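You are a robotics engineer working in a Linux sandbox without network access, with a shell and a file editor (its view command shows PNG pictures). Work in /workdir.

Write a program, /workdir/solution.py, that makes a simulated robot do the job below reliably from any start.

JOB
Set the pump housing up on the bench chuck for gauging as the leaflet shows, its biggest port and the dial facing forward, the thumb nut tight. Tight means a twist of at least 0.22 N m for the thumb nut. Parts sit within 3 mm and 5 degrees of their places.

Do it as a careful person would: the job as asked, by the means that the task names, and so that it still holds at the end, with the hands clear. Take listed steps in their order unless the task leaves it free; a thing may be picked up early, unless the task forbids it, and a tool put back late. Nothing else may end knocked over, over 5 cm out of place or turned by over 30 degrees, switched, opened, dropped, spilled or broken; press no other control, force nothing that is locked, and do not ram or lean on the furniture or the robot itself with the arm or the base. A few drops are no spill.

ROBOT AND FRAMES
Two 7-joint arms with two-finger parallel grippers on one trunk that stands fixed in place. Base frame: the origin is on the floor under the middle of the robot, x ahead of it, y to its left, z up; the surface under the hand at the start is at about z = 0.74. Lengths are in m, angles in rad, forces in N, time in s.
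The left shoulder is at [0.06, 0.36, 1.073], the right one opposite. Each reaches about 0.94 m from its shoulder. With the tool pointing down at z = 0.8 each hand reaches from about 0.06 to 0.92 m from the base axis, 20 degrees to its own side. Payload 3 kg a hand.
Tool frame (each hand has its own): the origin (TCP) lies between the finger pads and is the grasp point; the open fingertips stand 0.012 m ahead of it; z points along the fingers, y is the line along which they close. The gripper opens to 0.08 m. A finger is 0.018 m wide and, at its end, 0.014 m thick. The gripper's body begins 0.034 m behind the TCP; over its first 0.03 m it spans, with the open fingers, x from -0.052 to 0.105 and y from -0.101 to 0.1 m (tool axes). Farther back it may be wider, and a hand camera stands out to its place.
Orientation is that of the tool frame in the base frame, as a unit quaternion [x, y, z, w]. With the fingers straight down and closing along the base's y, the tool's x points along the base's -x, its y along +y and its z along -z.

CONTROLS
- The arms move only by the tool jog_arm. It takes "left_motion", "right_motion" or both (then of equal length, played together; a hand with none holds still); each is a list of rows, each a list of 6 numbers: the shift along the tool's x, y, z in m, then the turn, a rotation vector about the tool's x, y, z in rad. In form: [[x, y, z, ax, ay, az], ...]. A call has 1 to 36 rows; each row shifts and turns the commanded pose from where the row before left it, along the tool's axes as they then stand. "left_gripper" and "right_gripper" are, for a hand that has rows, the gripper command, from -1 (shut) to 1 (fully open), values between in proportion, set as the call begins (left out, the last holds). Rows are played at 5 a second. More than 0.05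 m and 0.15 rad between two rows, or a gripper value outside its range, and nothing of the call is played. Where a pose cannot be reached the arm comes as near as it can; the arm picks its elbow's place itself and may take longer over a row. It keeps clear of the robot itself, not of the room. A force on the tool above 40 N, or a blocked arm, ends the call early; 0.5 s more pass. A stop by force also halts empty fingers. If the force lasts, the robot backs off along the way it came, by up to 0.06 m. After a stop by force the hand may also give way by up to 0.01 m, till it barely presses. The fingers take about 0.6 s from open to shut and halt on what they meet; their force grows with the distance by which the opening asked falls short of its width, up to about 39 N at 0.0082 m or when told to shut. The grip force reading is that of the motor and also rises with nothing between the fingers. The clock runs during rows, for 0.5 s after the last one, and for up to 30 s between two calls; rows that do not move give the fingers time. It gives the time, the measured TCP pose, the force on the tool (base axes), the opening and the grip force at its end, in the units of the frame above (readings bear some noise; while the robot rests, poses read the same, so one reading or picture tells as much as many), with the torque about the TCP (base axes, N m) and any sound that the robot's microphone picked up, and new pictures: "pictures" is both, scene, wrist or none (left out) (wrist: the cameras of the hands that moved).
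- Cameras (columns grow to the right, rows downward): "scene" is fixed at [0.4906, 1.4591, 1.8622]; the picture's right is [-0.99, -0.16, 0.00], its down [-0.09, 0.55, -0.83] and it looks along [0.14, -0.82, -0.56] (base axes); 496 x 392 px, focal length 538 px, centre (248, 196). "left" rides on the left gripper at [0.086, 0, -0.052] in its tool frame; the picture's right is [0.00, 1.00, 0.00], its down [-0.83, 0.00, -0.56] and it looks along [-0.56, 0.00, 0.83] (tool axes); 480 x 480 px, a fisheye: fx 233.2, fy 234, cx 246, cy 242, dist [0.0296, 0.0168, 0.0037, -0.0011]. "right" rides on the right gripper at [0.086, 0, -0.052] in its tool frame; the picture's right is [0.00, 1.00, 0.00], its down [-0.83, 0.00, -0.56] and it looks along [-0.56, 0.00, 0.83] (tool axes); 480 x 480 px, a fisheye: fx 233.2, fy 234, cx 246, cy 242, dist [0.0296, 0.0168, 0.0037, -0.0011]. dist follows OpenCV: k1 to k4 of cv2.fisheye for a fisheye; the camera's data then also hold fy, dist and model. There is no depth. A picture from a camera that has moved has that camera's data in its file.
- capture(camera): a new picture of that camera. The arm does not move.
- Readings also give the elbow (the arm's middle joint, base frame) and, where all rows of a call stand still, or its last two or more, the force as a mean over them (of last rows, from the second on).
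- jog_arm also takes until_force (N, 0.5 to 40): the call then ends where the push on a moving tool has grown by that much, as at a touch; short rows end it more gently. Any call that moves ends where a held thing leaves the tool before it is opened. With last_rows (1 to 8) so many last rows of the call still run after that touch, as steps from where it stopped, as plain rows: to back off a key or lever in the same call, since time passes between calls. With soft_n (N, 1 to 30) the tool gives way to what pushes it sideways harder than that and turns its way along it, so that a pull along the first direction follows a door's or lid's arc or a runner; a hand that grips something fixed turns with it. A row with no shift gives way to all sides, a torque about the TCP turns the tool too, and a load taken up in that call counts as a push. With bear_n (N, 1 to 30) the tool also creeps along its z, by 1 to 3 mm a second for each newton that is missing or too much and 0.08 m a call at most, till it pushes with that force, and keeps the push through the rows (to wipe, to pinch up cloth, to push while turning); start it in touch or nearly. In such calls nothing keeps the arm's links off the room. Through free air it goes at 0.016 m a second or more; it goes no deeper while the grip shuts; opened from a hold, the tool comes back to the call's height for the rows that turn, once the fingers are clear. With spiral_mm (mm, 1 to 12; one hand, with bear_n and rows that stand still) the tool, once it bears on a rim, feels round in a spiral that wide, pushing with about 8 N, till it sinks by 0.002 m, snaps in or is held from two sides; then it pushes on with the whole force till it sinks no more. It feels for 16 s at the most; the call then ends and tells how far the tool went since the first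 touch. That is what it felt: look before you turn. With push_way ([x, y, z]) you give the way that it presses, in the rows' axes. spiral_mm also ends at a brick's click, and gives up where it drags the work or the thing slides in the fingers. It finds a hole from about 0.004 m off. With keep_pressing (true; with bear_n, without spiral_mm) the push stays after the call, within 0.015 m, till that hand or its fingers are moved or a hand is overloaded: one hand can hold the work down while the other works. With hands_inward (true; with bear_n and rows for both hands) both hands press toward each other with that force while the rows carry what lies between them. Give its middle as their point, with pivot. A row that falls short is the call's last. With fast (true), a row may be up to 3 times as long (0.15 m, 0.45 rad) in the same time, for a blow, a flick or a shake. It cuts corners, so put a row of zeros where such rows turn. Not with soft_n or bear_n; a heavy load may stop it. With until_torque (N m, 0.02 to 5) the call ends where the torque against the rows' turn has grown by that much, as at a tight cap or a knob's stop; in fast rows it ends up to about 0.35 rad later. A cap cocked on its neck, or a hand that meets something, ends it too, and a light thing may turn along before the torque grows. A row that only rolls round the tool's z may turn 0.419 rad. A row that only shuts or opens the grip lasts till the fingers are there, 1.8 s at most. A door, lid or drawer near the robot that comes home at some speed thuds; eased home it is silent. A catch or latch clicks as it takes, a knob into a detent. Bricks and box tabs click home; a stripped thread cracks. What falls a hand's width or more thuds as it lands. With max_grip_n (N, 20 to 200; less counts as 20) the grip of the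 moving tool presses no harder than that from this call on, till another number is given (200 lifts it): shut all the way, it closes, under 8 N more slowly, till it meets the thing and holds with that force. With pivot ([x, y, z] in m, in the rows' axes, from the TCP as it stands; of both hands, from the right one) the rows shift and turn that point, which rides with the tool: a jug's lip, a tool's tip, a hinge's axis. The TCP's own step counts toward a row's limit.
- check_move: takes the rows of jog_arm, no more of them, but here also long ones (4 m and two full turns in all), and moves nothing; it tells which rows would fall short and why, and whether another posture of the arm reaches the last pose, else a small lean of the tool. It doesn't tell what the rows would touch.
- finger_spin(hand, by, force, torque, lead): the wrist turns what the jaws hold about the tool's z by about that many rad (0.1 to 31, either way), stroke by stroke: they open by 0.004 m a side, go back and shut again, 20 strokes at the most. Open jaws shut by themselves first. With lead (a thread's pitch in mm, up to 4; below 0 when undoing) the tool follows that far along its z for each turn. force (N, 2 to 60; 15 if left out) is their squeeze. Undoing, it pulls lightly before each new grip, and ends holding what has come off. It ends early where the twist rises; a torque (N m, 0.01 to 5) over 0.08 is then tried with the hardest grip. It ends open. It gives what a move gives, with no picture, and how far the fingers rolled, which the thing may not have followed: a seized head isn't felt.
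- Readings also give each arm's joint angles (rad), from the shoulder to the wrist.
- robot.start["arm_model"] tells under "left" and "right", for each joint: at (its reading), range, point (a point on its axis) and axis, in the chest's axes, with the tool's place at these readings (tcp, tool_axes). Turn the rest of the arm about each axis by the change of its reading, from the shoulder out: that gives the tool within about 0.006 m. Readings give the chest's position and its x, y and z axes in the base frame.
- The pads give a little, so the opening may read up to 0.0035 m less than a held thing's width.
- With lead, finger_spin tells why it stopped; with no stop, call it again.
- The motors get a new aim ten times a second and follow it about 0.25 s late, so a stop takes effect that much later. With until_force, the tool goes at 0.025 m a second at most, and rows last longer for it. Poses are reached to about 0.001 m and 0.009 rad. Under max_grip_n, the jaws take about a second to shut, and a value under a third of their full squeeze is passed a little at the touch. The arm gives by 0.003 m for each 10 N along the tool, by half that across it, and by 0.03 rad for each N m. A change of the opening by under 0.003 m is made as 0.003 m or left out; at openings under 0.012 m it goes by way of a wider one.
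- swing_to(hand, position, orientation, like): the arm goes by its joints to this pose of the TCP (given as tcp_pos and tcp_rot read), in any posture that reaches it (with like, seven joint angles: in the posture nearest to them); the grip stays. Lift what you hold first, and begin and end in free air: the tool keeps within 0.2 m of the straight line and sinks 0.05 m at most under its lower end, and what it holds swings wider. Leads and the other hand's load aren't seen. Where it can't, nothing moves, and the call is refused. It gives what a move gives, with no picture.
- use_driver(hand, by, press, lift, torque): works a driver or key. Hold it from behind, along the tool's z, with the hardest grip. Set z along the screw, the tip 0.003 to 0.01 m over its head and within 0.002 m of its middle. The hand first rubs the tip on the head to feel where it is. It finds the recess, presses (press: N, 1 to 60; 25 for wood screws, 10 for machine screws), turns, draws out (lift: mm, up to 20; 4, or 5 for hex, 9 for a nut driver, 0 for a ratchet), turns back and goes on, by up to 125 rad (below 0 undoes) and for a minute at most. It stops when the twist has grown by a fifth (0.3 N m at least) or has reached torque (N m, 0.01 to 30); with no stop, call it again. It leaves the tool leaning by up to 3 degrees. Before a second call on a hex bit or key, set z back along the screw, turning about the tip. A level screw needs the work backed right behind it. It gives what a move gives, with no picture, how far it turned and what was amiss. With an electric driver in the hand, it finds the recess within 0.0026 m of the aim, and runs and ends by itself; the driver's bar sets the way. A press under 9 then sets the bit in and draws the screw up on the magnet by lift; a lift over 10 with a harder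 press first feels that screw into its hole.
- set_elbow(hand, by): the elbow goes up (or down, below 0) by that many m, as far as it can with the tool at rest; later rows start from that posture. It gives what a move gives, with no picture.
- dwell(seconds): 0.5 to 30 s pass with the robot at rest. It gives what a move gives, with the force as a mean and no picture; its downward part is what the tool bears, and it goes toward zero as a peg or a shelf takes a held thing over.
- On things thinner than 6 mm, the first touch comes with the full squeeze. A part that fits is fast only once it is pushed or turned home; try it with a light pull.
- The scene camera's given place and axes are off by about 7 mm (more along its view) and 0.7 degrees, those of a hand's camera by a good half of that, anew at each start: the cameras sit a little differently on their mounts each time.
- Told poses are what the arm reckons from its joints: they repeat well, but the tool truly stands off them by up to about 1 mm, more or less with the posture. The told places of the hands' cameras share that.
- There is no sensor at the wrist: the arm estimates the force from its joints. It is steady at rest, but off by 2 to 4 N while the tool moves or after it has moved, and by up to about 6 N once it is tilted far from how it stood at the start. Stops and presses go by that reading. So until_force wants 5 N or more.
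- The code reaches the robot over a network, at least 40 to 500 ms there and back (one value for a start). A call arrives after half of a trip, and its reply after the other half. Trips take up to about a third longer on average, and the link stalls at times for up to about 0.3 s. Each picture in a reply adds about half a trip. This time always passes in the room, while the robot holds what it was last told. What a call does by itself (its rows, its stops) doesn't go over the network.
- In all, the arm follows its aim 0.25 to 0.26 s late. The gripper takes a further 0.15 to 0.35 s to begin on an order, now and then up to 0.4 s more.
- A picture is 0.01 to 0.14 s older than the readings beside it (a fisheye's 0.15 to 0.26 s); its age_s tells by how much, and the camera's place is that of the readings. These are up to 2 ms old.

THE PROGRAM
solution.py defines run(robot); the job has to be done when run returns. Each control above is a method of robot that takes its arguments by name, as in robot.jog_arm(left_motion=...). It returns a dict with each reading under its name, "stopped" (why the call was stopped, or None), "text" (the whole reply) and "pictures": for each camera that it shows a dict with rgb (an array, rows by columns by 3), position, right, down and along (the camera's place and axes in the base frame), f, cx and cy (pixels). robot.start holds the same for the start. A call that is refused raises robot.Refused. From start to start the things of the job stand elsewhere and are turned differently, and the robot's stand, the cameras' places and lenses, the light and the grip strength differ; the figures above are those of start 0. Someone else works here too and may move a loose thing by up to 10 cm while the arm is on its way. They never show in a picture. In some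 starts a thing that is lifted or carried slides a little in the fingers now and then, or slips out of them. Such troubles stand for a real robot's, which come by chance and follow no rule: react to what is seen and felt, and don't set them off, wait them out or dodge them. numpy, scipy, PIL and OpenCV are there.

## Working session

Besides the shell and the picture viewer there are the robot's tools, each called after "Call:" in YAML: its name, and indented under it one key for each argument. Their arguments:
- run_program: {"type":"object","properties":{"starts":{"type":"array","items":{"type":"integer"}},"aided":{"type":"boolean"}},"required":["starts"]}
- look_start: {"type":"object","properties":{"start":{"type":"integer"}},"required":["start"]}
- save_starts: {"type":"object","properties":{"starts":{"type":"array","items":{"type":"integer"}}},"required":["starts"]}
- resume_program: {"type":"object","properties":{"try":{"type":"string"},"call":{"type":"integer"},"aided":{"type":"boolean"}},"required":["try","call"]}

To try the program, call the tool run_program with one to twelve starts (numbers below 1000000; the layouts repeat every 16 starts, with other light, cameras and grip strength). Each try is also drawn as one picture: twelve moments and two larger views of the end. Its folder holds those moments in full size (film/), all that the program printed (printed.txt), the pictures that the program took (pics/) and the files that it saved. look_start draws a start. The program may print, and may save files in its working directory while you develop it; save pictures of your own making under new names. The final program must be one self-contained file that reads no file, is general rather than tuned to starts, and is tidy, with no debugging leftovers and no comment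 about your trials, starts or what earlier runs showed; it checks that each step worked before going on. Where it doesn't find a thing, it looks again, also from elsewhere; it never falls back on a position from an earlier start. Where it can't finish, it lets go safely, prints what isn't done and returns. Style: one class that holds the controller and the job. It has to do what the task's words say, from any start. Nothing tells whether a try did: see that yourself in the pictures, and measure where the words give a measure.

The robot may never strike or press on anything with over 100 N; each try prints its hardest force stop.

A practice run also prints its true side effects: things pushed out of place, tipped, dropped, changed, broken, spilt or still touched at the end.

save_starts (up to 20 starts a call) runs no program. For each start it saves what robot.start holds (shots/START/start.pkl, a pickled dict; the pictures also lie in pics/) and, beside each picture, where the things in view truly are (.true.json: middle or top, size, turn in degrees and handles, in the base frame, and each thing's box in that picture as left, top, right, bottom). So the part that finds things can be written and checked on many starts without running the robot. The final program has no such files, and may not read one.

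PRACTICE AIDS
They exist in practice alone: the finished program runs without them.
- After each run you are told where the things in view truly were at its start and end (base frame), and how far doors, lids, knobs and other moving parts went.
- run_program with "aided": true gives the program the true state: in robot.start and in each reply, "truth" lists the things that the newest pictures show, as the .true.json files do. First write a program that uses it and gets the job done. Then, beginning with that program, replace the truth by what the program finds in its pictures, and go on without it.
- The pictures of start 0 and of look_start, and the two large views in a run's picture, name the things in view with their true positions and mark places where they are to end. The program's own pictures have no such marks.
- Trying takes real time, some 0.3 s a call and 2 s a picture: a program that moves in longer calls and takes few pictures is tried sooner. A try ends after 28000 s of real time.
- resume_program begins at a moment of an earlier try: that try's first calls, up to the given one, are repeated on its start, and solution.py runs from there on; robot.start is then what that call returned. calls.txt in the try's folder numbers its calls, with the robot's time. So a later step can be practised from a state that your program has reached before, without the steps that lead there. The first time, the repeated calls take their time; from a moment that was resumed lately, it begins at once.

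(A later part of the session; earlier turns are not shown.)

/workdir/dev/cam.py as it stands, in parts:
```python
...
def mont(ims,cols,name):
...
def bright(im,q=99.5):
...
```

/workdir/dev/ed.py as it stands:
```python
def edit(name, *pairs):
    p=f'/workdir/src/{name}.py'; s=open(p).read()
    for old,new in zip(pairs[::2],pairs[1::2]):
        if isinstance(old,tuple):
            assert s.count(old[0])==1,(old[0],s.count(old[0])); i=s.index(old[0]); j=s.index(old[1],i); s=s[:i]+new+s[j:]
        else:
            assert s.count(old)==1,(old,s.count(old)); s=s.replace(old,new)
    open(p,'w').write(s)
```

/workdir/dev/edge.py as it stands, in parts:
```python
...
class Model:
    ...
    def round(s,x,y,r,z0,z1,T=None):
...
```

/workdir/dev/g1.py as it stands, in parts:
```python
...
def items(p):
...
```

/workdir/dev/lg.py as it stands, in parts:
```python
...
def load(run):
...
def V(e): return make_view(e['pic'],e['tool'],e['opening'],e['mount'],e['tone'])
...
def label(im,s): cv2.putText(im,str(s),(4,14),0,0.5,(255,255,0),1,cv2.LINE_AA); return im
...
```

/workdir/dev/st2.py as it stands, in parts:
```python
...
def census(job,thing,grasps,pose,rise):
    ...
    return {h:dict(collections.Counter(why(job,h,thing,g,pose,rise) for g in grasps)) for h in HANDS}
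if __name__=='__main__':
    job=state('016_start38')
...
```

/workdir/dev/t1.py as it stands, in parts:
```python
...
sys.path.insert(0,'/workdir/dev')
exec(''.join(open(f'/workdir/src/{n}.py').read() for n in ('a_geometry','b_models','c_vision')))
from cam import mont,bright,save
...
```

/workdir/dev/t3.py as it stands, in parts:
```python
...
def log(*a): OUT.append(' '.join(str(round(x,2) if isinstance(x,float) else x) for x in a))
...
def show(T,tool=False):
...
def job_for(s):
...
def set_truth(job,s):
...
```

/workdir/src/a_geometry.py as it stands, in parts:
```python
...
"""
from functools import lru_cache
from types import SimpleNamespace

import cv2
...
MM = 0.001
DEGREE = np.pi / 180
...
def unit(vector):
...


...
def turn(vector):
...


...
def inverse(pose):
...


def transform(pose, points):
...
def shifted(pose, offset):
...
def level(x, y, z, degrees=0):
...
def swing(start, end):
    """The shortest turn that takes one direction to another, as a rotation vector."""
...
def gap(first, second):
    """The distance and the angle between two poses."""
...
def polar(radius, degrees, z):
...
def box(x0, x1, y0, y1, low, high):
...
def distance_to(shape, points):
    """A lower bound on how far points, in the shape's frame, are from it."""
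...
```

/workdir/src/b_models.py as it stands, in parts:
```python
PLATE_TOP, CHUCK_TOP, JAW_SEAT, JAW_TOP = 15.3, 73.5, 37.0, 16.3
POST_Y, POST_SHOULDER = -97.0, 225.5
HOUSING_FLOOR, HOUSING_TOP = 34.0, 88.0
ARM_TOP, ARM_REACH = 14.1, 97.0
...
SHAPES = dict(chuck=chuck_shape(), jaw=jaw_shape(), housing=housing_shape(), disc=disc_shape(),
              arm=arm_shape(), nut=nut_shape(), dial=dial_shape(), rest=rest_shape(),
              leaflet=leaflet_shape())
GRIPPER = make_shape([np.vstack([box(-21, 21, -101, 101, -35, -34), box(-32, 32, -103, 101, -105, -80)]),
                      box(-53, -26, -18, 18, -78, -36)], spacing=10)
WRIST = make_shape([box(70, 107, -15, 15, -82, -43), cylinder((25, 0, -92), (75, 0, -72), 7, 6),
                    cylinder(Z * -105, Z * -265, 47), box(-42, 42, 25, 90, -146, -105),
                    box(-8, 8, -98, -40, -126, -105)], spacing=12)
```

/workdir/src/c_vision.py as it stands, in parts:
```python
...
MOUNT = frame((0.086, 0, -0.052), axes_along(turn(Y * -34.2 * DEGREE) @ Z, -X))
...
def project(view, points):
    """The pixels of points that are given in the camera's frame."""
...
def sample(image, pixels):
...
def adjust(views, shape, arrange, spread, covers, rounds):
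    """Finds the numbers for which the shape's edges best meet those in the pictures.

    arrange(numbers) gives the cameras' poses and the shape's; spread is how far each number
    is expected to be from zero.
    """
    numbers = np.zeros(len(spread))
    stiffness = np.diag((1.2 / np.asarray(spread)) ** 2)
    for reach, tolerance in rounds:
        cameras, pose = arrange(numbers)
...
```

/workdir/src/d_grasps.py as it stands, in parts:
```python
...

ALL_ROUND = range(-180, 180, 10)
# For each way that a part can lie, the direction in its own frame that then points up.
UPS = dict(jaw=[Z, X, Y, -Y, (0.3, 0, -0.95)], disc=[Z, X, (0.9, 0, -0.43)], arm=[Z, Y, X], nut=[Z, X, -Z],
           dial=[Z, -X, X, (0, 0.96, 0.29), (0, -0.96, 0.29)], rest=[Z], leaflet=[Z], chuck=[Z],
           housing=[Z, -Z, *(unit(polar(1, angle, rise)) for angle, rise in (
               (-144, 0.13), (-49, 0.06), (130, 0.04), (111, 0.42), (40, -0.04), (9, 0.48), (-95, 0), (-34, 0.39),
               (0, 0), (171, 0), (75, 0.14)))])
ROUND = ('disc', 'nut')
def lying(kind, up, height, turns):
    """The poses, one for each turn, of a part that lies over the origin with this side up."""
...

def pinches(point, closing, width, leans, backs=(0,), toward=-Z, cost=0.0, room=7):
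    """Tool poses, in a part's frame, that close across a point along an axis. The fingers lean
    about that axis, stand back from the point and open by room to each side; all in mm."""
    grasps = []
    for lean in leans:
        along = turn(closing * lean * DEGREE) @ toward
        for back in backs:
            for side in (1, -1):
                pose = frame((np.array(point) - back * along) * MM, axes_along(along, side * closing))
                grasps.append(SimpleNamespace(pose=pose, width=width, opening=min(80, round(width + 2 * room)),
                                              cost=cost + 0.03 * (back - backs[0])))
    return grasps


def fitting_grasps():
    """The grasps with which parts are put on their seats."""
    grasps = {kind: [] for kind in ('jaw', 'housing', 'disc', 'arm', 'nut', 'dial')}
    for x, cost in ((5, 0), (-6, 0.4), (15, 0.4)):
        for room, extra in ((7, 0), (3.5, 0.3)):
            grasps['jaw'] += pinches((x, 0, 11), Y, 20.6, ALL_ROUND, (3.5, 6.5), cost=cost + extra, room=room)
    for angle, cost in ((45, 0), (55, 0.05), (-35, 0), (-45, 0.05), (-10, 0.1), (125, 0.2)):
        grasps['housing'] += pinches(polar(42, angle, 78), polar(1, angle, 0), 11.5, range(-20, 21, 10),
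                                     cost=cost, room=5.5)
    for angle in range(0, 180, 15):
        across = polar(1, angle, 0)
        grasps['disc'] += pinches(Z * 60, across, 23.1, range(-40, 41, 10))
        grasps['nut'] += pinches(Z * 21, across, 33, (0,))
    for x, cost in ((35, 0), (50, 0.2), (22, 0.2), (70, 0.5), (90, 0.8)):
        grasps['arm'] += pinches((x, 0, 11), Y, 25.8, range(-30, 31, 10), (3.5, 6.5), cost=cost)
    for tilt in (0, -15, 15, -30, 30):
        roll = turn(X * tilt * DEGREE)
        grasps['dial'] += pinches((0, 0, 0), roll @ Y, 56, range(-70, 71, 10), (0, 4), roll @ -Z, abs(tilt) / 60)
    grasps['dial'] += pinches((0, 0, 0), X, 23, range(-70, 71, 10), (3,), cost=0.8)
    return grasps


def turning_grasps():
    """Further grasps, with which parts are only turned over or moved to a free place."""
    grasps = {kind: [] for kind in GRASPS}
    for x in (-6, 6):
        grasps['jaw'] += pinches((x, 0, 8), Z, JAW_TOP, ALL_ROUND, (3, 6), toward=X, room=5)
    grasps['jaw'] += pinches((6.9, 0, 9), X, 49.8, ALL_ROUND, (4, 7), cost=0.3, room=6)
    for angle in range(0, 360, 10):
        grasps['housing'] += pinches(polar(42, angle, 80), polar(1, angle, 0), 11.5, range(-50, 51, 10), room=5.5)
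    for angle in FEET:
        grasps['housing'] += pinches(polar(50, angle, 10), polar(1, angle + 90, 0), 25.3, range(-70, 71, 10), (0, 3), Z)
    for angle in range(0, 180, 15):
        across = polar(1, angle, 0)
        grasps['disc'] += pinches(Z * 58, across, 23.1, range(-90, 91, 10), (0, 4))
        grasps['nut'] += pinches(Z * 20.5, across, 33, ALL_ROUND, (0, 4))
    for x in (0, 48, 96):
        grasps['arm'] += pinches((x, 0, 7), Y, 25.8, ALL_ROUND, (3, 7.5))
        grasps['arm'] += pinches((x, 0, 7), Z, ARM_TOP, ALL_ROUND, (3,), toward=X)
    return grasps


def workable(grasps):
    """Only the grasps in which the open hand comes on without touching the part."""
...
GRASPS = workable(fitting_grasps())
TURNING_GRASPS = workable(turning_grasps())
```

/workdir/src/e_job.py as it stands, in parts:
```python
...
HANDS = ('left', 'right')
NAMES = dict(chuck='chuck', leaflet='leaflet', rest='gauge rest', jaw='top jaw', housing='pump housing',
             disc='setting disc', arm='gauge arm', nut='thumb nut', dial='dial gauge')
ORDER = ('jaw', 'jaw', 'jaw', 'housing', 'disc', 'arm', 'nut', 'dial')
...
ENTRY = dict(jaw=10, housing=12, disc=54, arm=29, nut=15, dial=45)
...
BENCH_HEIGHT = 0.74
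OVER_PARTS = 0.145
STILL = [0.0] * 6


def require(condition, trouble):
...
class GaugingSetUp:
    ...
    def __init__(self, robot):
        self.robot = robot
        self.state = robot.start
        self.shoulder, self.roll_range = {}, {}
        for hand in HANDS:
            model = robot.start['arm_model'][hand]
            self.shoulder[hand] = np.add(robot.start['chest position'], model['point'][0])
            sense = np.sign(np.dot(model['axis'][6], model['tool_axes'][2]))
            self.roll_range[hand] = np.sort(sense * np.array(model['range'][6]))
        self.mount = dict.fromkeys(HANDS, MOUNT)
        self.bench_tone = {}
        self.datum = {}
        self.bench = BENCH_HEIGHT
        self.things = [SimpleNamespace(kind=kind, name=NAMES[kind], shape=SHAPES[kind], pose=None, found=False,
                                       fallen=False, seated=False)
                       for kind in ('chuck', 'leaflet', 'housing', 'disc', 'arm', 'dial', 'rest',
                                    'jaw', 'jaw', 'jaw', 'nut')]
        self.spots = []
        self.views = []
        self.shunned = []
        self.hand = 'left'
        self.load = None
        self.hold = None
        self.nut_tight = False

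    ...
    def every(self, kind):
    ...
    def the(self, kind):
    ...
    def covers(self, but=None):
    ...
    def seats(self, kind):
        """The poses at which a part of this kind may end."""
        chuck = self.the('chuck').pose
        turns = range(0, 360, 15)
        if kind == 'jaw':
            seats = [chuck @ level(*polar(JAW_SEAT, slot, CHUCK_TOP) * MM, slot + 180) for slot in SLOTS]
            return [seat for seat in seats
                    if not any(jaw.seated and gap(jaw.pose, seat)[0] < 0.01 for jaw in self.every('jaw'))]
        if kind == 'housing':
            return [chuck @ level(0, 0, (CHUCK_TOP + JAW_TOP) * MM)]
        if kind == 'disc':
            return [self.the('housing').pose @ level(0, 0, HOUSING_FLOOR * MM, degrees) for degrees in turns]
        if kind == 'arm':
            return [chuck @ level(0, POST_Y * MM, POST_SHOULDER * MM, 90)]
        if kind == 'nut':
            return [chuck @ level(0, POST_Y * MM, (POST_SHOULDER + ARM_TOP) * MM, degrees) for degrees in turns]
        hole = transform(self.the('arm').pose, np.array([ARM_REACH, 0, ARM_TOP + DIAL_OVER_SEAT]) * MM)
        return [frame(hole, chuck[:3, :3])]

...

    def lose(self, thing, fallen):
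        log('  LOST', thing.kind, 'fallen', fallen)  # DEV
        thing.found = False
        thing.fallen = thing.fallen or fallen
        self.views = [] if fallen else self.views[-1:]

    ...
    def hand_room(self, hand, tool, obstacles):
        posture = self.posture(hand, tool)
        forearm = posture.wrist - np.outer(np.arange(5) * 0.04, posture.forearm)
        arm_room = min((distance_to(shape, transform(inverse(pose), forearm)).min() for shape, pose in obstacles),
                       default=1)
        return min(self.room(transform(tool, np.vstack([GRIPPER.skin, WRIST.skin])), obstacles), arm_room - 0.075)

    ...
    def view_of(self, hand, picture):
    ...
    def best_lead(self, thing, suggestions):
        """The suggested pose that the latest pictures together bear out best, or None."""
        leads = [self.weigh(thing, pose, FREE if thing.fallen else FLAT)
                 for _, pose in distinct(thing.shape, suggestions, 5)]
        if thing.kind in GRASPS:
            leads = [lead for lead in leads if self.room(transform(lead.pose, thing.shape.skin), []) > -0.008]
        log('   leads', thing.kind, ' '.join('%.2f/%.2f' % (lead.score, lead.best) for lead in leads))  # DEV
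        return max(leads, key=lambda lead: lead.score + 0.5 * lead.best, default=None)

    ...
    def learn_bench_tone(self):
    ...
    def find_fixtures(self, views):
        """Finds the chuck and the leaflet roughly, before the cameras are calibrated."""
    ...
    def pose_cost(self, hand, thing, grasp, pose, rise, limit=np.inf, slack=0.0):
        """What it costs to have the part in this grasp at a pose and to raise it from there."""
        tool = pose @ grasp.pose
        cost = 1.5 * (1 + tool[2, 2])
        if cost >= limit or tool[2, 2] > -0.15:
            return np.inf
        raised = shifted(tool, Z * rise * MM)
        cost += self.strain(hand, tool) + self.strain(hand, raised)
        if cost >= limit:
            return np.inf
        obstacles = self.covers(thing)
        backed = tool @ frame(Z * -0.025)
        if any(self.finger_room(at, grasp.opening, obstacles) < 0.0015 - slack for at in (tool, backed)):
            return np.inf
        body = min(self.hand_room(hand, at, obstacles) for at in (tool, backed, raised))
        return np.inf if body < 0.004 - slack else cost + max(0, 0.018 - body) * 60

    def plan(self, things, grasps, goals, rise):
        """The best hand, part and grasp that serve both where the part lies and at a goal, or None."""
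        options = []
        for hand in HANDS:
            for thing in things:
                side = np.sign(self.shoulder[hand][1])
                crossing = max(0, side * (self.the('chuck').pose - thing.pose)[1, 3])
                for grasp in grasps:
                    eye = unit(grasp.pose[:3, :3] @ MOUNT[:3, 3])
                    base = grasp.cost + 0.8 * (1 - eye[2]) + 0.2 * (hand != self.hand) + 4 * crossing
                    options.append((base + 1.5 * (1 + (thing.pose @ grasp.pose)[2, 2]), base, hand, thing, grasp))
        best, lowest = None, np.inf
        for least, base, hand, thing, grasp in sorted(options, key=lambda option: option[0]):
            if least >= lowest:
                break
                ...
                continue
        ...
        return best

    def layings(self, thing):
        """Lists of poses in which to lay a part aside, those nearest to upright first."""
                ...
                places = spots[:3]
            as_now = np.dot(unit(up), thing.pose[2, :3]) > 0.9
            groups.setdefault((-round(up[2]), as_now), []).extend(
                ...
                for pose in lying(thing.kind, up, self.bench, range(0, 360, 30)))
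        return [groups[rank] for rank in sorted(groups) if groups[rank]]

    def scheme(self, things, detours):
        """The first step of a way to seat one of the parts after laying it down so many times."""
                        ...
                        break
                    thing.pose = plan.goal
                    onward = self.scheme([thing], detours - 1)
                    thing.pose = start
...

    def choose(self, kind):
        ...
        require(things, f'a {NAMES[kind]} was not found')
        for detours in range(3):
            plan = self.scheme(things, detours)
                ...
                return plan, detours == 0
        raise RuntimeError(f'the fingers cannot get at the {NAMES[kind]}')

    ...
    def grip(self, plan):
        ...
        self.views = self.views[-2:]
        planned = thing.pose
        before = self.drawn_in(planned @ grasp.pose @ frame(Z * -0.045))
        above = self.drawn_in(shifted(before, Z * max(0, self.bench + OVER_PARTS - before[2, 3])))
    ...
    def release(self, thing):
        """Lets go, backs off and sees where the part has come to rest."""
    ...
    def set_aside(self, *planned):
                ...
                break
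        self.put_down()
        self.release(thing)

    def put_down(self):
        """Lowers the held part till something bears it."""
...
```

View /workdir/pics/a.png

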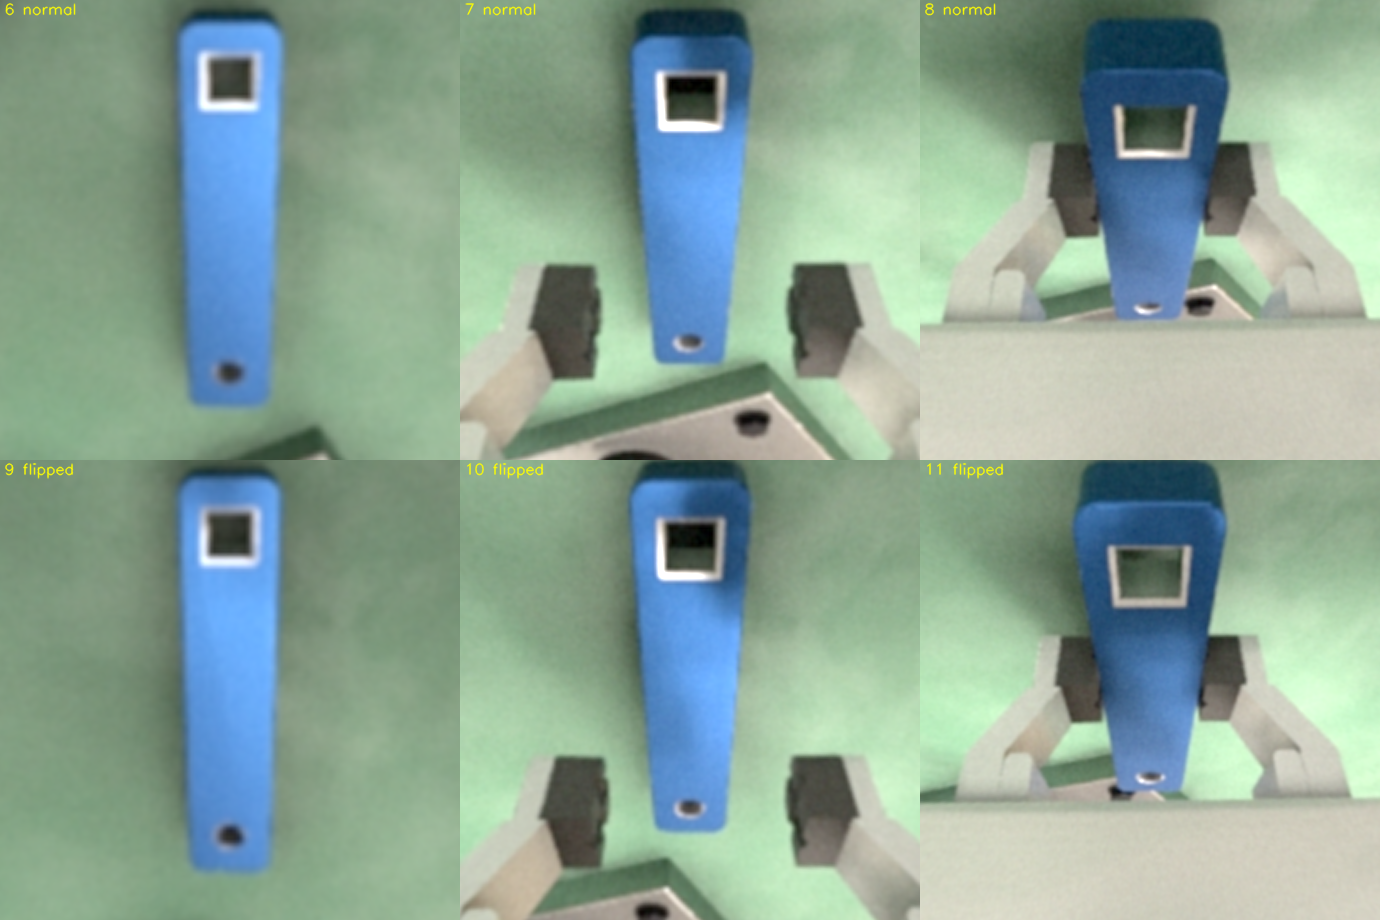

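```bash
cd /workdir; cp -r src src_v2; cd dev; cat > p2.py <<'E'
from ed import edit
edit('d_grasps',
("ALL_ROUND = range","# For each way"),"ALL_ROUND = range(-180, 180, 5)\n",
"arm=[Z, Y, X]","arm=[Z, -Z, Y, X]",
"def pinches(point,",'''def settled(kind, pose, height):
    """The pose into which a part tips when it is let go on the bench."""
    up = max(UPS[kind], key=lambda up: unit(up) @ pose[2, :3])
    poses = lying(kind, up, height, range(0, 360, 10))
    place = transform(pose, SHAPES[kind].centre * (up[2] != 1)) * (1, 1, 0)
    return shifted(min(poses, key=lambda other: gap(other, pose)[1]), place)


def lookalikes(kind, pose):
    """The poses that differ from this one only by the turn of a round part about its axis."""
    return [pose @ level(0, 0, 0, degrees) for degrees in range(0, 360, 15 if kind in ROUND else 360)]


def pinches(point,''',
("    for x, cost in ((5, 0)","    for angle, cost in"),
'''    for x, cost in ((5, 0), (-6, 0.4), (15, 0.4)):
        for room, extra in ((7, 0), (3.5, 0.3)):
            grasps['jaw'] += pinches((x, 0, 11), Y, 20.6, range(-60, 61, 10), (3.5, 6.5), cost=cost + extra, room=room)
''',
("    for angle in range(0, 180, 15):\n        across = polar(1, angle, 0)\n        grasps['disc'] += pinches(Z * 60","    for x, cost in ((35"),
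'''    grasps['disc'] += pinches(Z * 60, Y, 23.1, range(-40, 41, 10))
    grasps['nut'] += pinches(Z * 21, Y, 33, (0,))
''',
("    for x in (-6, 6):","    for angle in range(0, 360, 10):"),
'''    for x in (-8, 6, 18):
        grasps['jaw'] += pinches((x, 0, 8), Y, 20.6, ALL_ROUND[::2], (6, 10), room=4)
        grasps['jaw'] += pinches((min(x, 8), 0, 8), Z, JAW_TOP, ALL_ROUND[::2], (4, 9), toward=X, room=4)
        for askew in (turn(X * degrees * DEGREE) for degrees in (-10, 10)):
            grasps['jaw'] += pinches((x, 0, 8), askew @ Y, 22, range(-30, 31, 10), (10,), askew @ -Z, 0.5, 4)
    grasps['jaw'] += pinches((6.9, 0, 8), X, 49.8, ALL_ROUND, (5, 8, 11), cost=0.3, room=5)
''',
("    for angle in range(0, 180, 15):\n        across = polar(1, angle, 0)\n        grasps['disc'] += pinches(Z * 58","    return grasps\n\n\ndef workable"),
'''    for z in (58, 40):
        grasps['disc'] += pinches(Z * z, Y, 23.1, range(-130, 131, 10), (0, 5))
    for z in (20.5, 15):
        grasps['nut'] += pinches(Z * z, Y, 33, ALL_ROUND, (1, 4, 7), room=5)
    for x in (0, 48, 96):
        grasps['arm'] += pinches((x, 0, 7), Y, 25.8, ALL_ROUND[::2], (3, 7.5, 10))
        grasps['arm'] += pinches((x, 0, 7), Z, ARM_TOP, ALL_ROUND[::2], (3, 6), toward=X)
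''',
"""    \"\"\"Further grasps, with which parts are only turned over or moved to a free place.\"\"\"""",
"""    \"\"\"Further grasps, with which parts are only turned over or moved to a free place.\"\"\"""",
"""                grasps.append(SimpleNamespace(pose=pose, width=width, opening=min(80, round(width + 2 * room)),
                                              cost=cost + 0.03 * (back - backs[0])))
""","""                grasps.append(SimpleNamespace(pose=pose, width=width, opening=min(80, round(width + 2 * room)),
                                              cost=cost + 0.03 * (back - backs[0]), hull=transform(pose, HAND_HULL)))
""")
edit('b_models',"box(-8, 8, -98, -40, -126, -105)], spacing=12)\n","""box(-8, 8, -98, -40, -126, -105)], spacing=12)
HAND_POINTS = np.vstack([GRIPPER.skin, WRIST.skin])
HAND_HULL = np.vstack([HAND_POINTS[ConvexHull(HAND_POINTS).vertices], box(-9.5, 9.5, -14, 14, -8, 12) * MM])
""")
edit('e_job',
"transform(tool, np.vstack([GRIPPER.skin, WRIST.skin]))","transform(tool, HAND_POINTS)",
"        turns = range(0, 360, 15)\n        if kind == 'jaw':","        if kind == 'jaw':",
"return [self.the('housing').pose @ level(0, 0, HOUSING_FLOOR * MM, degrees) for degrees in turns]",
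"return lookalikes(kind, self.the('housing').pose @ level(0, 0, HOUSING_FLOOR * MM))",
"return [chuck @ level(0, POST_Y * MM, (POST_SHOULDER + ARM_TOP) * MM, degrees) for degrees in turns]",
"return lookalikes(kind, chuck @ level(0, POST_Y * MM, (POST_SHOULDER + ARM_TOP) * MM))",
"    def lose(self, thing, fallen):",'''    def has_room(self, thing, pose):
        """Whether a part could be at a pose without sinking into the bench or into another thing."""
        skin = transform(pose, thing.shape.skin)
        core = (skin + skin.mean(0)) / 2
        inside = sum((distance_to(shape, transform(inverse(other), core)) < 0).mean()
                     for shape, other in self.covers(thing))
        return self.room(skin, []) > -0.008 and inside < 0.3

    def lose(self, thing, fallen):''',
"if self.room(transform(lead.pose, thing.shape.skin), []) > -0.008]","if self.has_room(thing, lead.pose)]",
"        self.shunned = []\n","        self.shunned = []\n        self.slack = 0.0\n",
"        obstacles = self.covers(thing)\n        backed =","        obstacles, slack = self.covers(thing), slack + self.slack\n        backed =",
("        options = []\n        for hand in HANDS:\n            for thing in things:","    def layings"),
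'''        hulls = np.array([grasp.hull for grasp in grasps])
        aims = np.array([grasp.pose[:3, 2] for grasp in grasps])

        def from_above(pose):
            return ((hulls @ pose[2, :3]).min(1) + pose[2, 3] > self.bench - self.slack) & (aims @ pose[2, :3] < -0.15)

        suited = np.array([from_above(goal) for goal in goals])
        options = []
        for thing, hand in product(things, HANDS):
            crossing = max(0, np.sign(self.shoulder[hand][1]) * (self.the('chuck').pose - thing.pose)[1, 3])
            for start in lookalikes(thing.kind, thing.pose):
                for index in np.flatnonzero(from_above(start) & suited.any(0)):
                    grasp = grasps[index]
                    eye = unit(grasp.pose[:3, :3] @ MOUNT[:3, 3])
                    cost = grasp.cost + 0.8 * (1 - eye[2]) + 0.2 * (hand != self.hand) + 4 * crossing
                    options.append(SimpleNamespace(hand=hand, thing=thing, start=start, grasp=grasp, cost=cost,
                                                   least=cost + 1.5 * (1 + aims[index] @ start[2, :3]),
                                                   goals=list(compress(goals, suited[:, index]))))
        best, lowest = None, np.inf
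        for option in sorted(options, key=lambda option: option.least):
            if option.least >= lowest:
                break
            holding = option.hand, option.thing, option.grasp
            first = option.cost + self.pose_cost(*holding, option.start, 30, lowest - option.cost)
            for goal in option.goals if first < lowest else ():
                cost = first + self.pose_cost(*holding, goal, rise, lowest - first)
                if cost < lowest:
                    option.cost, option.goal = cost, goal
                    best, lowest = option, cost
        return best

''',
("            as_now = np.dot(unit(up)","        return [groups[rank]"),
'''            way = swing(unit(up), thing.pose[2, :3])
            as_now = np.linalg.norm(way) < 0.45
            for short in (0, TIPPING) if tips_home(thing.kind, up) and not as_now else (0,):
                groups.setdefault((-round(up[2]), as_now, short), []).extend(
                    shifted(pose, (*place, 0)) for place in places
                    for pose in lying(thing.kind, turn(unit(way) * short) @ up, self.bench, range(0, 360, 30)))
''',
"                    thing.pose = plan.goal\n","                    thing.pose = settled(kind, plan.goal, self.bench)\n",
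"        for detours in range(3):","        for detours in range(4):",
"        raise RuntimeError(f'the fingers cannot get at the {NAMES[kind]}')",
"""        self.slack = min(0.003, self.slack + 0.001)
        for thing in things:
            self.lose(thing, fallen=False)
        raise RuntimeError(f'the fingers cannot get at the {NAMES[kind]}')""",
"        planned = thing.pose\n        before","        planned = thing.pose = plan.start\n        before",
"        self.put_down()\n        self.release(thing)","""        self.put_down()
        if self.room(transform(thing.pose, thing.shape.skin), []) < 0.005:
            thing.pose = settled(thing.kind, thing.pose, self.bench)
        self.release(thing)""",
"OVER_PARTS = 0.145\n","OVER_PARTS = 0.145\nTIPPING = 22 * DEGREE\n")
edit('d_grasps',"def settled(kind","""def tips_home(kind, up):
    \"\"\"Whether a part that is let go somewhat tilted still comes to lie with this side up.\"\"\"
    return kind in ROUND or (kind == 'jaw' and up[0] == 0)


def settled(kind""")
edit('a_geometry',"from functools import lru_cache\n","from functools import lru_cache\nfrom itertools import compress, product\n")
E
python3 p2.py; cat > t5.py <<'E'
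# feasibility of every resting state in a free place
from st2 import *
import collections
print({k:(len(GRASPS[k]),len(TURNING_GRASPS[k])) for k in GRASPS})
def prepared(s,kind):
    job=job_for(s); job.learn_bench_tone(); job.find_fixtures([job.view_of(h,job.robot.start['pictures'][h]) for h in HANDS]); set_truth(job,s); job.nut_tight=True
    for k in ORDER[:ORDER.index(kind)]:
        th=[t for t in job.every(k) if not t.seated][0]; th.pose=job.seats(k)[0]; th.seated=True
    return job
def chain(job,th):
    out=[]; start=th.pose
    for _ in range(5):
        for d in range(4):
            p=job.scheme([th],d)
            if p: break
        if not p: out.append('FAIL'); break
        out.append('%s%.1f/%d'%(p.hand[0],p.cost,d))
        if d==0: break
        th.pose=settled(th.kind,p.goal,job.bench); out.append(str(th.pose[2,:3].round(1)).replace(' ','')+('t' if gap(th.pose,p.goal)[1]>0.2 else ''))
    th.pose=start
    return out
if __name__=='__main__':
  for kind in sys.argv[1:]:
    job=prepared(0,kind); th=job.the(kind); c=transform(th.pose,th.shape.centre)*(1,1,0)
    if kind=='dial': c=np.array([0.68,-0.25,0])
    for up in UPS[kind][1:]:
        for yaw in (10,130):
            th.pose=shifted(lying(kind,up,0.74,[yaw])[0],c); t0=time.time()
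            print(kind,np.round(up,1),yaw,' '.join(chain(job,th)),'%.0fs'%(time.time()-t0),flush=True)
E
(timeout 550 python3 t5.py jaw nut disc > o1.txt 2>&1 &) ; timeout 550 python3 t5.py arm dial > o2.txt 2>&1; sleep 20; cat o1.txt o2.txt
```

```text
{'jaw': (296, 1198), 'housing': (50, 395), 'disc': (18, 134), 'arm': (140, 665), 'nut': (2, 864), 'dial': (278, 0)}
jaw [1. 0. 0.] 10 l2.0/1 [0.0.1.]t l0.5/0 3s
jaw [1. 0. 0.] 130 l3.0/1 [0.0.1.]t l0.6/0 2s
jaw [0. 1. 0.] 10 l2.7/2 [0.1.0.] l2.3/1 [0.0.1.]t l0.5/0 4s
jaw [0. 1. 0.] 130 l3.9/1 [0.0.1.]t l0.9/0 2s
jaw [-0. -1. -0.] 10 r3.4/1 [0.0.1.]t l0.5/0 1s
jaw [-0. -1. -0.] 130 l4.4/2 [0.-1.0.] l3.3/1 [0.0.1.]t l0.5/0 8s
jaw [ 0.3  0.  -1. ] 10 r4.2/2 [1.0.0.] l1.9/1 [0.0.1.]t l0.8/0 10s
{'jaw': (296, 1198), 'housing': (50, 395), 'disc': (18, 134), 'arm': (140, 665), 'nut': (2, 864), 'dial': (278, 0)}
arm [-0. -0. -1.] 10 r6.9/1 [1.0.0.] l3.4/0 3s
arm [-0. -0. -1.] 130 r7.4/2 [0.0.-1.] r5.9/1 [1.0.0.] l3.4/0 7s
arm [0. 1. 0.] 10 r5.6/1 [1.0.0.] l2.7/0 3s
arm [0. 1. 0.] 130 r5.8/1 [1.0.0.] l2.7/0 1s
arm [1. 0. 0.] 10 l3.7/0 0s
arm [1. 0. 0.] 130 r3.3/1 [1.0.0.] l3.0/0 3s
dial [-1. -0. -0.] 10 FAIL 0s
dial [-1. -0. -0.] 130 FAIL 0s
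dial [1. 0. 0.] 10 FAIL 0s
dial [1. 0. 0.] 130 FAIL 0s
dial [0.  1.  0.3] 10 r2.8/1 [0.0.1.] r0.7/0 0s
dial [0.  1.  0.3] 130 l3.0/0 0s
dial [ 0.  -1.   0.3] 10 r3.3/0 0s
dial [ 0.  -1.   0.3] 130 r3.5/1 [0.0.1.] r1.1/0 0s
```

```bash
cd /workdir/dev; pkill -f t5.py; cat > p3.py <<'E'
from ed import edit
edit('d_grasps',"range(-70, 71, 10), (0, 4), roll @ -Z, abs(tilt) / 60)","range(-80, 81, 10), (0, 4, 8), roll @ -Z, abs(tilt) / 60)")
E
python3 p3.py; cat > v5.py <<'E'
from t5 import *
kind='jaw'; job=prepared(0,kind); th=job.the(kind); c=transform(th.pose,th.shape.centre)*(1,1,0)
th.pose=shifted(lying(kind,UPS[kind][-1],0.74,[130])[0],c); G=GRASPS[kind]+TURNING_GRASPS[kind]
print(c,census(job,th,G,th.pose,30))
for goals in job.layings(th):
    t0=time.time(); p=job.plan([th],G,goals,20); print(len(goals),goals[0][2,:3].round(2),p and (p.hand,round(p.cost,1),show(p.start@p.grasp.pose,True),show(p.goal@p.grasp.pose,True)),'%.1fs'%(time.time()-t0))
E
timeout 200 python3 v5.py; timeout 300 python3 t5.py dial nut disc
```

```text
{'jaw': (296, 1198), 'housing': (50, 395), 'disc': (18, 134), 'arm': (140, 665), 'nut': (2, 864), 'dial': (488, 0)}
[0.648 0.136 0.   ] {'left': {'up': 1088, 'roll': 27, 'ok': 52, 'finger': 189, 'body': 66, 'reach': 54, 'bend': 18}, 'right': {'up': 1088, 'ok': 61, 'finger': 106, 'reach': 198, 'body': 29, 'roll': 12}}
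36 [0. 0. 1.] None 0.0s
36 [0.37 0.   0.93] None 0.0s
108 [1. 0. 0.] None 0.2s
72 [ 0.11  0.93 -0.36] None 0.0s
36 [ 0.3   0.   -0.95] ('left', np.float64(1.4), '(0.64 0.15 cam 130 z[-0.03 0.03])', '(0.78 0.30 cam 0 z[0.04 0.00])') 0.5s
{'jaw': (296, 1198), 'housing': (50, 395), 'disc': (18, 134), 'arm': (140, 665), 'nut': (2, 864), 'dial': (488, 0)}
dial [-1. -0. -0.] 10 r2.5/0 0s
dial [-1. -0. -0.] 130 r1.7/0 0s
dial [1. 0. 0.] 10 r4.4/1 [0.0.1.] r1.2/0 1s
dial [1. 0. 0.] 130 r5.6/1 [0.0.1.] r0.7/0 0s
dial [0.  1.  0.3] 10 r2.8/1 [0.0.1.] r0.7/0 0s
dial [0.  1.  0.3] 130 l3.0/0 0s
dial [ 0.  -1.   0.3] 10 r3.3/0 0s
dial [ 0.  -1.   0.3] 130 r3.5/1 [0.0.1.] r1.1/0 0s
nut [1. 0. 0.] 10 r3.0/1 [0.0.1.]t r0.7/0 1s
nut [1. 0. 0.] 130 r1.8/1 [0.0.1.]t r0.7/0 1s
nut [-0. -0. -1.] 10 r5.1/2 [1.0.0.]t r2.9/1 [0.0.1.]t r0.7/0 36s
nut [-0. -0. -1.] 130 r5.1/2 [1.0.0.]t r2.9/1 [0.0.1.]t r0.7/0 36s
disc [1. 0. 0.] 10 l2.2/0 0s
disc [1. 0. 0.] 130 r2.5/0 0s
disc [ 0.9  0.  -0.4] 10 l2.6/1 [0.0.1.]t l0.3/0 1s
disc [ 0.9  0.  -0.4] 130 r4.1/1 [1.0.0.] l1.8/0 1s
```

```bash
cd /workdir/dev; cat > v6.py <<'E'
from lg import *
def rim(view,pose):
    eye=transform(inverse(pose),view.camera[:3,3])/MM-Z*ARM_TOP
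    way=np.sign(eye[0]); slant=np.degrees(np.arctan2(abs(eye[0]),eye[2]))
    out=[]
    for s,lo,hi in ((way,5.8,7.8),(-way,5.8,7.8),(way,9.5,12)):
        P=np.stack(np.meshgrid(s*np.linspace(lo,hi,6),np.linspace(-4,4,7),ARM_TOP),-1)[:,:,0]*MM
        px=project(view,transform(inverse(view.camera)@pose,P))
        out.append(sample(view.image,px)[...,0].mean(0).max())
    return slant,np.linalg.norm(eye),out
for d in sorted(glob.glob('/workdir/runs/01[56]*')):
    L,F=pickle.load(open(d+'/log.pkl','rb')); s=''
    for k,kind,T,sc in F:
        if kind!='arm' or sc<0.45: continue
        t=[t for t in L[k]['truth'] if t['name']=='gauge arm']
        sl,dist,(n,f,b)=rim(V(L[k]),T)
        if dist<150 and sl>10: s+=' %s%.0f°:%.2f(%d/%d/%d)'%('F' if t and t[0]['tilt']>90 else '',sl,(n-b)/(f-b),n,f,b)
    print(d[-11:],s)
E
python3 v6.py
```

```text
/015_start0  26°:0.66(99/139/21) 44°:0.30(52/125/20) 48°:0.44(61/117/16) 48°:0.48(65/118/17)
/015_start1  31°:0.62(59/88/11) 49°:0.14(20/86/10) 50°:0.26(39/129/8) 50°:0.24(39/133/9)
015_start14  38°:0.38(66/137/23) 55°:0.02(38/166/35) 55°:0.04(39/150/35) 55°:0.06(40/146/34)
015_start15  21°:0.53(81/144/9) 31°:0.86(65/75/6) 31°:1.12(85/77/11) 31°:0.87(71/80/12)
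/015_start3  17°:1.13(102/93/24) 27°:1.42(88/69/23) 27°:0.93(60/64/7) 27°:0.95(66/69/9)
/015_start8  32°:0.18(48/199/14) 46°:0.05(12/121/7) F27°:0.17(40/158/16) F41°:0.42(39/82/9) F27°:0.23(48/146/19) F42°:0.28(24/71/6) F41°:0.98(82/84/15) F42°:1.23(102/85/13)
016_start34  27°:0.48(117/207/34) 45°:0.19(28/103/10) 45°:0.86(90/102/19) 45°:0.96(106/109/22)
016_start36  34°:0.11(50/214/29) 53°:0.00(17/172/16) 53°:0.23(24/79/8) 52°:0.22(26/85/9) 54°:0.27(30/85/9) 53°:0.21(24/81/8) 52°:0.26(27/81/8)
016_start37 
016_start38 
016_start39  22°:0.86(97/110/16) 35°:0.89(81/87/35) 35°:1.19(102/88/12) 35°:1.19(98/84/10)
016_start40  33°:0.24(65/213/19) 48°:0.02(11/107/9) 50°:0.15(31/140/12) 49°:0.12(24/130/9)
016_start41  55°:-0.01(57/244/59) 100°:1.82(78/77/75) 100°:0.63(86/80/95) 100°:-2.88(173/155/160) 100°:0.56(175/179/170)
016_start42  38°:0.16(82/228/54) 57°:0.02(40/174/37) 57°:0.03(37/135/34) 57°:0.04(37/136/33)
016_start43  20°:0.33(66/164/18) 34°:0.34(44/118/7) 36°:0.63(65/93/17) 36°:0.70(64/85/16)
016_start44  37°:0.18(62/204/30) 52°:0.01(8/106/7) 58°:0.04(20/122/16) 58°:-0.01(24/205/25)
016_start45  22°:1.03(90/88/24) 34°:0.90(75/82/19) 34°:0.96(77/80/11) 34°:0.87(82/92/13)
016_start56  34°:0.27(55/165/16) 48°:0.01(8/103/7) 54°:0.02(18/96/17) 54°:0.00(27/100/27)
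```

```bash
cd /workdir/dev; cat > v7.py <<'E'
from lg import *
ims=[]
for run,sel in (('015_start8',None),('016_start39',None),('016_start45',None),('015_start0',None),('015_start3',None),('016_start34',None)):
    L,F=load(run); n=0
    for k,kind,T,sc in F:
        if kind!='arm' or sc<0.45: continue
        v=V(L[k]); t=[t for t in L[k]['truth'] if t['name']=='gauge arm']
        eye=transform(inverse(T),v.camera[:3,3])/MM-Z*ARM_TOP
        if np.linalg.norm(eye)>150: continue
        n+=1
        if n>3 and run!='015_start8': continue
        g=np.linspace(-16,16,230); P=np.stack(np.meshgrid(g,g,ARM_TOP,indexing='ij'),-1)[:,:,0]*MM
        im=np.ascontiguousarray(bright(np.clip(sample(v.image,project(v,transform(inverse(v.camera)@T,P))),0,255)))
        for a in (-7.55,7.55): y=int((a+16)/32*229); im[y,:25]=(255,0,255); im[y,-25:]=(255,0,255)
        ims.append(label(im,'%s %s%.0f'%(run[-7:],'FLIP ' if t and t[0]['tilt']>90 else '',np.degrees(np.arctan2(-eye[0],eye[2])))))
mont(ims,6,'a')
E
python3 v7.py
```

```text
(no output)
```

View /workdir/pics/a.png

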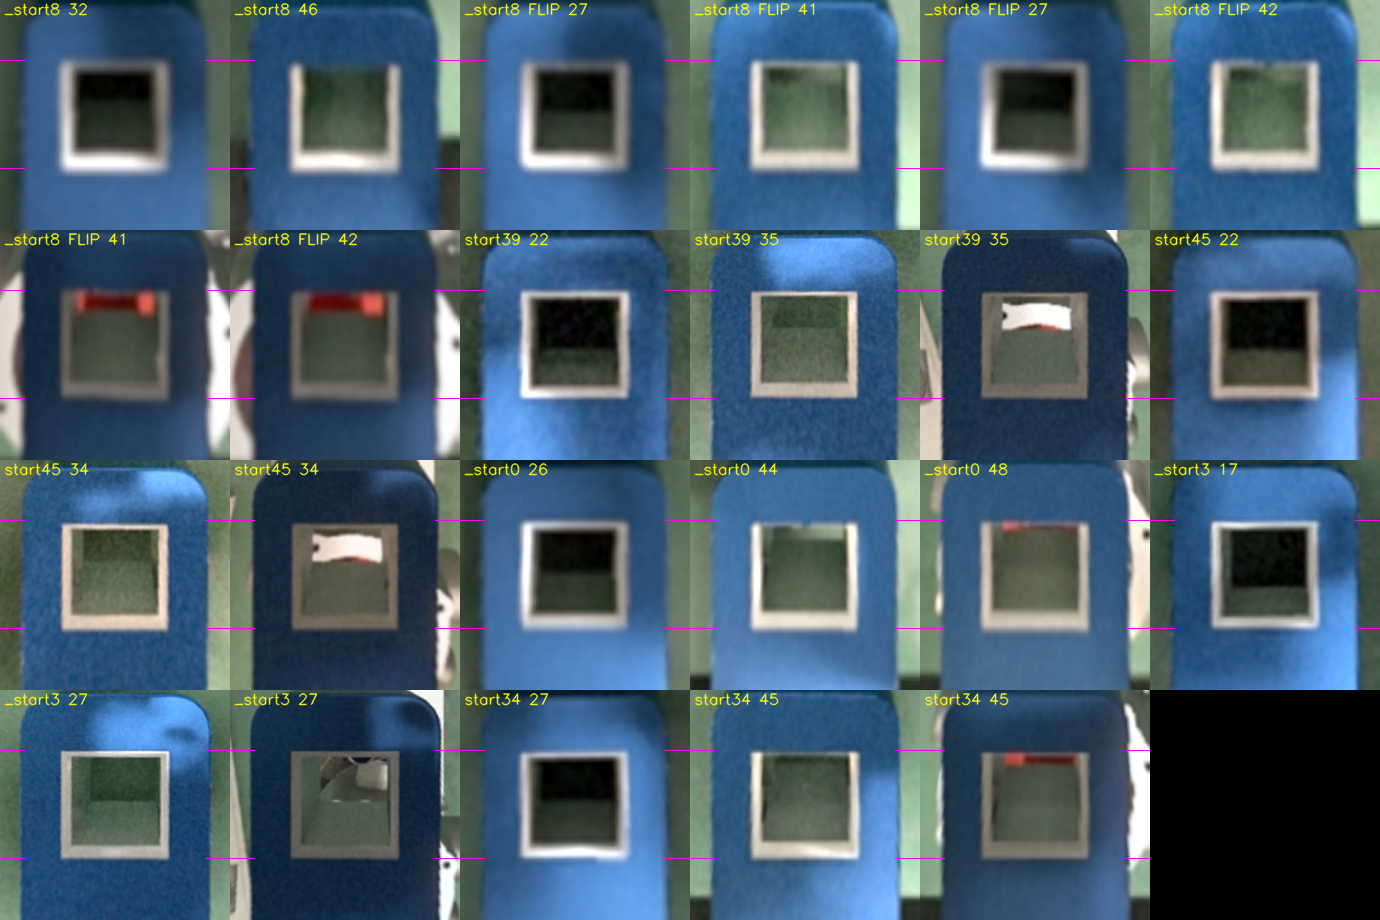

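```bash
cd /workdir/dev; cat > p4.py <<'E'
from ed import edit
edit('d_grasps',"arm=[Z, -Z, Y, X]","arm=[Z, Y, X]",
"def tips_home(","""def uprightness(pose):
    \"\"\"1 for a part that stands upright, 0 for one on its side and -1 for one upside down.\"\"\"
    return round(pose[2, 2])


def tips_home(""",
"GRASPS = workable(fitting_grasps())\nTURNING_GRASPS = workable(turning_grasps())",
"GRASPS = workable(fitting_grasps())\nALL_GRASPS = {kind: GRASPS[kind] + more for kind, more in workable(turning_grasps()).items()}",
"grasps = {kind: [] for kind in GRASPS}","grasps = {kind: [] for kind in GRASPS}")
edit('e_job',
("    def scheme(self","    def best_goal"),
'''    def fitting(self, things):
        kind = things[0].kind
        return self.plan(things, GRASPS[kind], self.seats(kind), ENTRY[kind] + 10)

    def way_on(self, thing):
        """A plan that takes the part to its seat or else nearer to upright, or None."""
        rightings = (self.plan([thing], ALL_GRASPS[thing.kind], goals, 20) for goals in self.layings(thing)
                     if uprightness(goals[0]) > uprightness(thing.pose))
        return self.fitting([thing]) or next(filter(None, rightings), None)

    def detour(self, thing, goals):
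        """A plan to lay a part aside so that there is a way on or that it is at least righted, or None."""
        start, plans = thing.pose, []
        for _ in range(8):
            plan = goals and self.plan([thing], ALL_GRASPS[thing.kind], goals, 20)
            if not plan:
                break
            thing.pose = settled(thing.kind, plan.goal, self.bench)
            onward = self.way_on(thing)
            thing.pose = start
            if onward or uprightness(plan.goal) > uprightness(start):
                plan.cost += onward.cost if onward else 10
                plans.append(plan)
            if onward and onward.cost < 1.2 + len(plans):
                break
            goals = [goal for goal in goals if gap(goal, plan.goal)[1] > 0.1]
        return min(plans, key=lambda plan: plan.cost, default=None)

    def choose(self, kind):
        """A plan for a part of this kind, and whether it leads straight to the seat."""
        things = [thing for thing in self.every(kind) if not thing.seated and thing.found]
        require(things, f'a {NAMES[kind]} was not found')
        plan = self.fitting(things)
        if plan:
            return plan, True
        for thing in things:
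            for goals in self.layings(thing):
                plan = self.detour(thing, goals)
                if plan:
                    return plan, False
        self.slack = min(0.003, self.slack + 0.001)
        for thing in things:
            self.lose(thing, fallen=False)
        raise RuntimeError(f'the fingers cannot get at the {NAMES[kind]}')

''')
E
python3 p4.py; cat > t5.py <<'E'
# feasibility of resting states
from st2 import *
def prepared(s,kind,n=0):
    job=job_for(s); job.learn_bench_tone(); job.find_fixtures([job.view_of(h,job.robot.start['pictures'][h]) for h in HANDS]); set_truth(job,s); job.nut_tight=True
    for k in ORDER[:ORDER.index(kind)+n]:
        th=[t for t in job.every(k) if not t.seated][0]; th.pose=job.seats(k)[0]; th.seated=True
    return job
def chain(job,th):
    out=[]; start=th.pose; job.slack=0; others=[t for t in job.every(th.kind) if t is not th and not t.seated]
    for t in others: t.seated=True; t.hide=True
    for _ in range(7):
        try: p,direct=job.choose(th.kind)
        except RuntimeError:
            th.found=True; out.append('x')
            if out[-4:]==['x']*4: break
            continue
        out.append('%s%.1f'%(p.hand[0],p.cost))
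        if direct: out.append('OK'); break
        th.pose=settled(th.kind,p.goal,job.bench); out.append(str(th.pose[2,:3].round(1)).replace(' ','')+('t' if gap(th.pose,p.goal)[1]>0.2 else ''))
    th.pose=start
    for t in others: t.seated=False
    return out
if __name__=='__main__':
  for kind in sys.argv[1:]:
    job=prepared(0,kind); th=job.the(kind); c=transform(th.pose,th.shape.centre)*(1,1,0)
    if kind=='dial': c=np.array([0.68,-0.25,0])
    for up in UPS[kind][1:]:
        for yaw in (10,130):
            th.pose=shifted(lying(kind,up,0.74,[yaw])[0],c); t0=time.time()
            print(kind,np.round(up,1),yaw,' '.join(chain(job,th)),'%.0fs'%(time.time()-t0),flush=True)
E
(timeout 500 python3 t5.py jaw nut disc arm > o1.txt 2>&1 &) ; timeout 500 python3 t5.py housing > o2.txt 2>&1; while pgrep -f t5.py >/dev/null; do sleep 3; done; cat o1.txt o2.txt
```

```text
jaw [1. 0. 0.] 10 l2.0 [0.0.1.]t l0.5 OK 2s
jaw [1. 0. 0.] 130 l3.0 [0.0.1.]t l0.6 OK 2s
jaw [0. 1. 0.] 10 l2.2 [0.1.0.] l2.3 [0.0.1.]t l0.5 OK 3s
jaw [0. 1. 0.] 130 l3.9 [0.0.1.]t l0.9 OK 2s
jaw [-0. -1. -0.] 10 r3.4 [0.0.1.]t l0.5 OK 1s
jaw [-0. -1. -0.] 130 l3.8 [0.-1.0.] l3.2 [0.0.1.]t l0.5 OK 3s
jaw [ 0.3  0.  -1. ] 10 r3.4 [1.0.0.] l1.9 [0.0.1.]t l0.8 OK 3s
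jaw [ 0.3  0.  -1. ] 130 l3.7 [0.30.-1.] l3.3 [1.0.0.] l1.9 [0.0.1.]t l0.8 OK 7s
nut [1. 0. 0.] 10 r3.0 [0.0.1.]t r0.7 OK 1s
nut [1. 0. 0.] 130 r1.8 [0.0.1.]t r0.7 OK 1s
nut [-0. -0. -1.] 10 r4.4 [1.0.0.]t r2.9 [0.0.1.]t r0.7 OK 7s
nut [-0. -0. -1.] 130 r4.4 [1.0.0.]t r2.9 [0.0.1.]t r0.7 OK 7s
disc [1. 0. 0.] 10 l2.2 OK 0s
disc [1. 0. 0.] 130 r2.5 OK 0s
disc [ 0.9  0.  -0.4] 10 l2.6 [0.0.1.]t l0.3 OK 1s
disc [ 0.9  0.  -0.4] 130 r4.1 [1.0.0.] l1.8 OK 0s
arm [0. 1. 0.] 10 r4.2 [1.0.0.] r2.8 [0.0.1.] r1.1 OK 1s
arm [0. 1. 0.] 130 r4.7 [1.0.0.] r2.8 [0.0.1.] r1.1 OK 1s
arm [1. 0. 0.] 10 l3.7 OK 0s
arm [1. 0. 0.] 130 r2.0 [1.0.0.] r2.8 [0.0.1.] r1.1 OK 2s
housing [-0. -0. -1.] 10 l3.3 [-0.60.80.] l1.7 OK 0s
housing [-0. -0. -1.] 130 l2.6 [-0.1-1.0.] l1.8 [0.0.1.] l0.7 OK 1s
housing [-0.8 -0.6  0.1] 10 l2.5 [0.0.1.] l0.9 OK 1s
housing [-0.8 -0.6  0.1] 130 l2.1 [0.0.1.] l0.5 OK 0s
housing [ 0.7 -0.8  0.1] 10 l1.7 [0.0.1.] l0.6 OK 1s
housing [ 0.7 -0.8  0.1] 130 l1.9 [0.0.1.] l1.0 OK 1s
housing [-0.6  0.8  0. ] 10 l2.8 [0.0.1.] l1.0 OK 1s
housing [-0.6  0.8  0. ] 130 l1.7 OK 0s
housing [-0.3  0.9  0.4] 10 l1.3 OK 0s
housing [-0.3  0.9  0.4] 130 l1.2 OK 0s
housing [ 0.8  0.6 -0. ] 10 l2.1 [0.31.0.1] l1.7 [0.0.1.] l1.0 OK 1s
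housing [ 0.8  0.6 -0. ] 130 l1.7 [0.0.1.] l0.6 OK 1s
housing [0.9 0.1 0.4] 10 l1.5 OK 0s
housing [0.9 0.1 0.4] 130 l1.5 OK 0s
housing [-0.1 -1.   0. ] 10 l1.6 [0.0.1.] l0.6 OK 1s
housing [-0.1 -1.   0. ] 130 l2.0 [0.0.1.] l1.0 OK 1s
housing [ 0.8 -0.5  0.4] 10 l1.7 OK 0s
housing [ 0.8 -0.5  0.4] 130 l1.6 [0.0.1.] l1.0 OK 1s
housing [1. 0. 0.] 10 l1.6 [0.0.1.] l0.6 OK 1s
housing [1. 0. 0.] 130 l2.0 [0.0.1.] l1.0 OK 1s
housing [-1.   0.2  0. ] 10 x x x l4.1 [-0.8-0.60.1] l2.1 [0.0.1.] l0.5 OK 2s
housing [-1.   0.2  0. ] 130 l1.8 [0.0.1.] l0.7 OK 1s
housing [0.3 1.  0.1] 10 l1.7 [0.0.1.] l1.0 OK 1s
housing [0.3 1.  0.1] 130 l1.8 OK 0s
```

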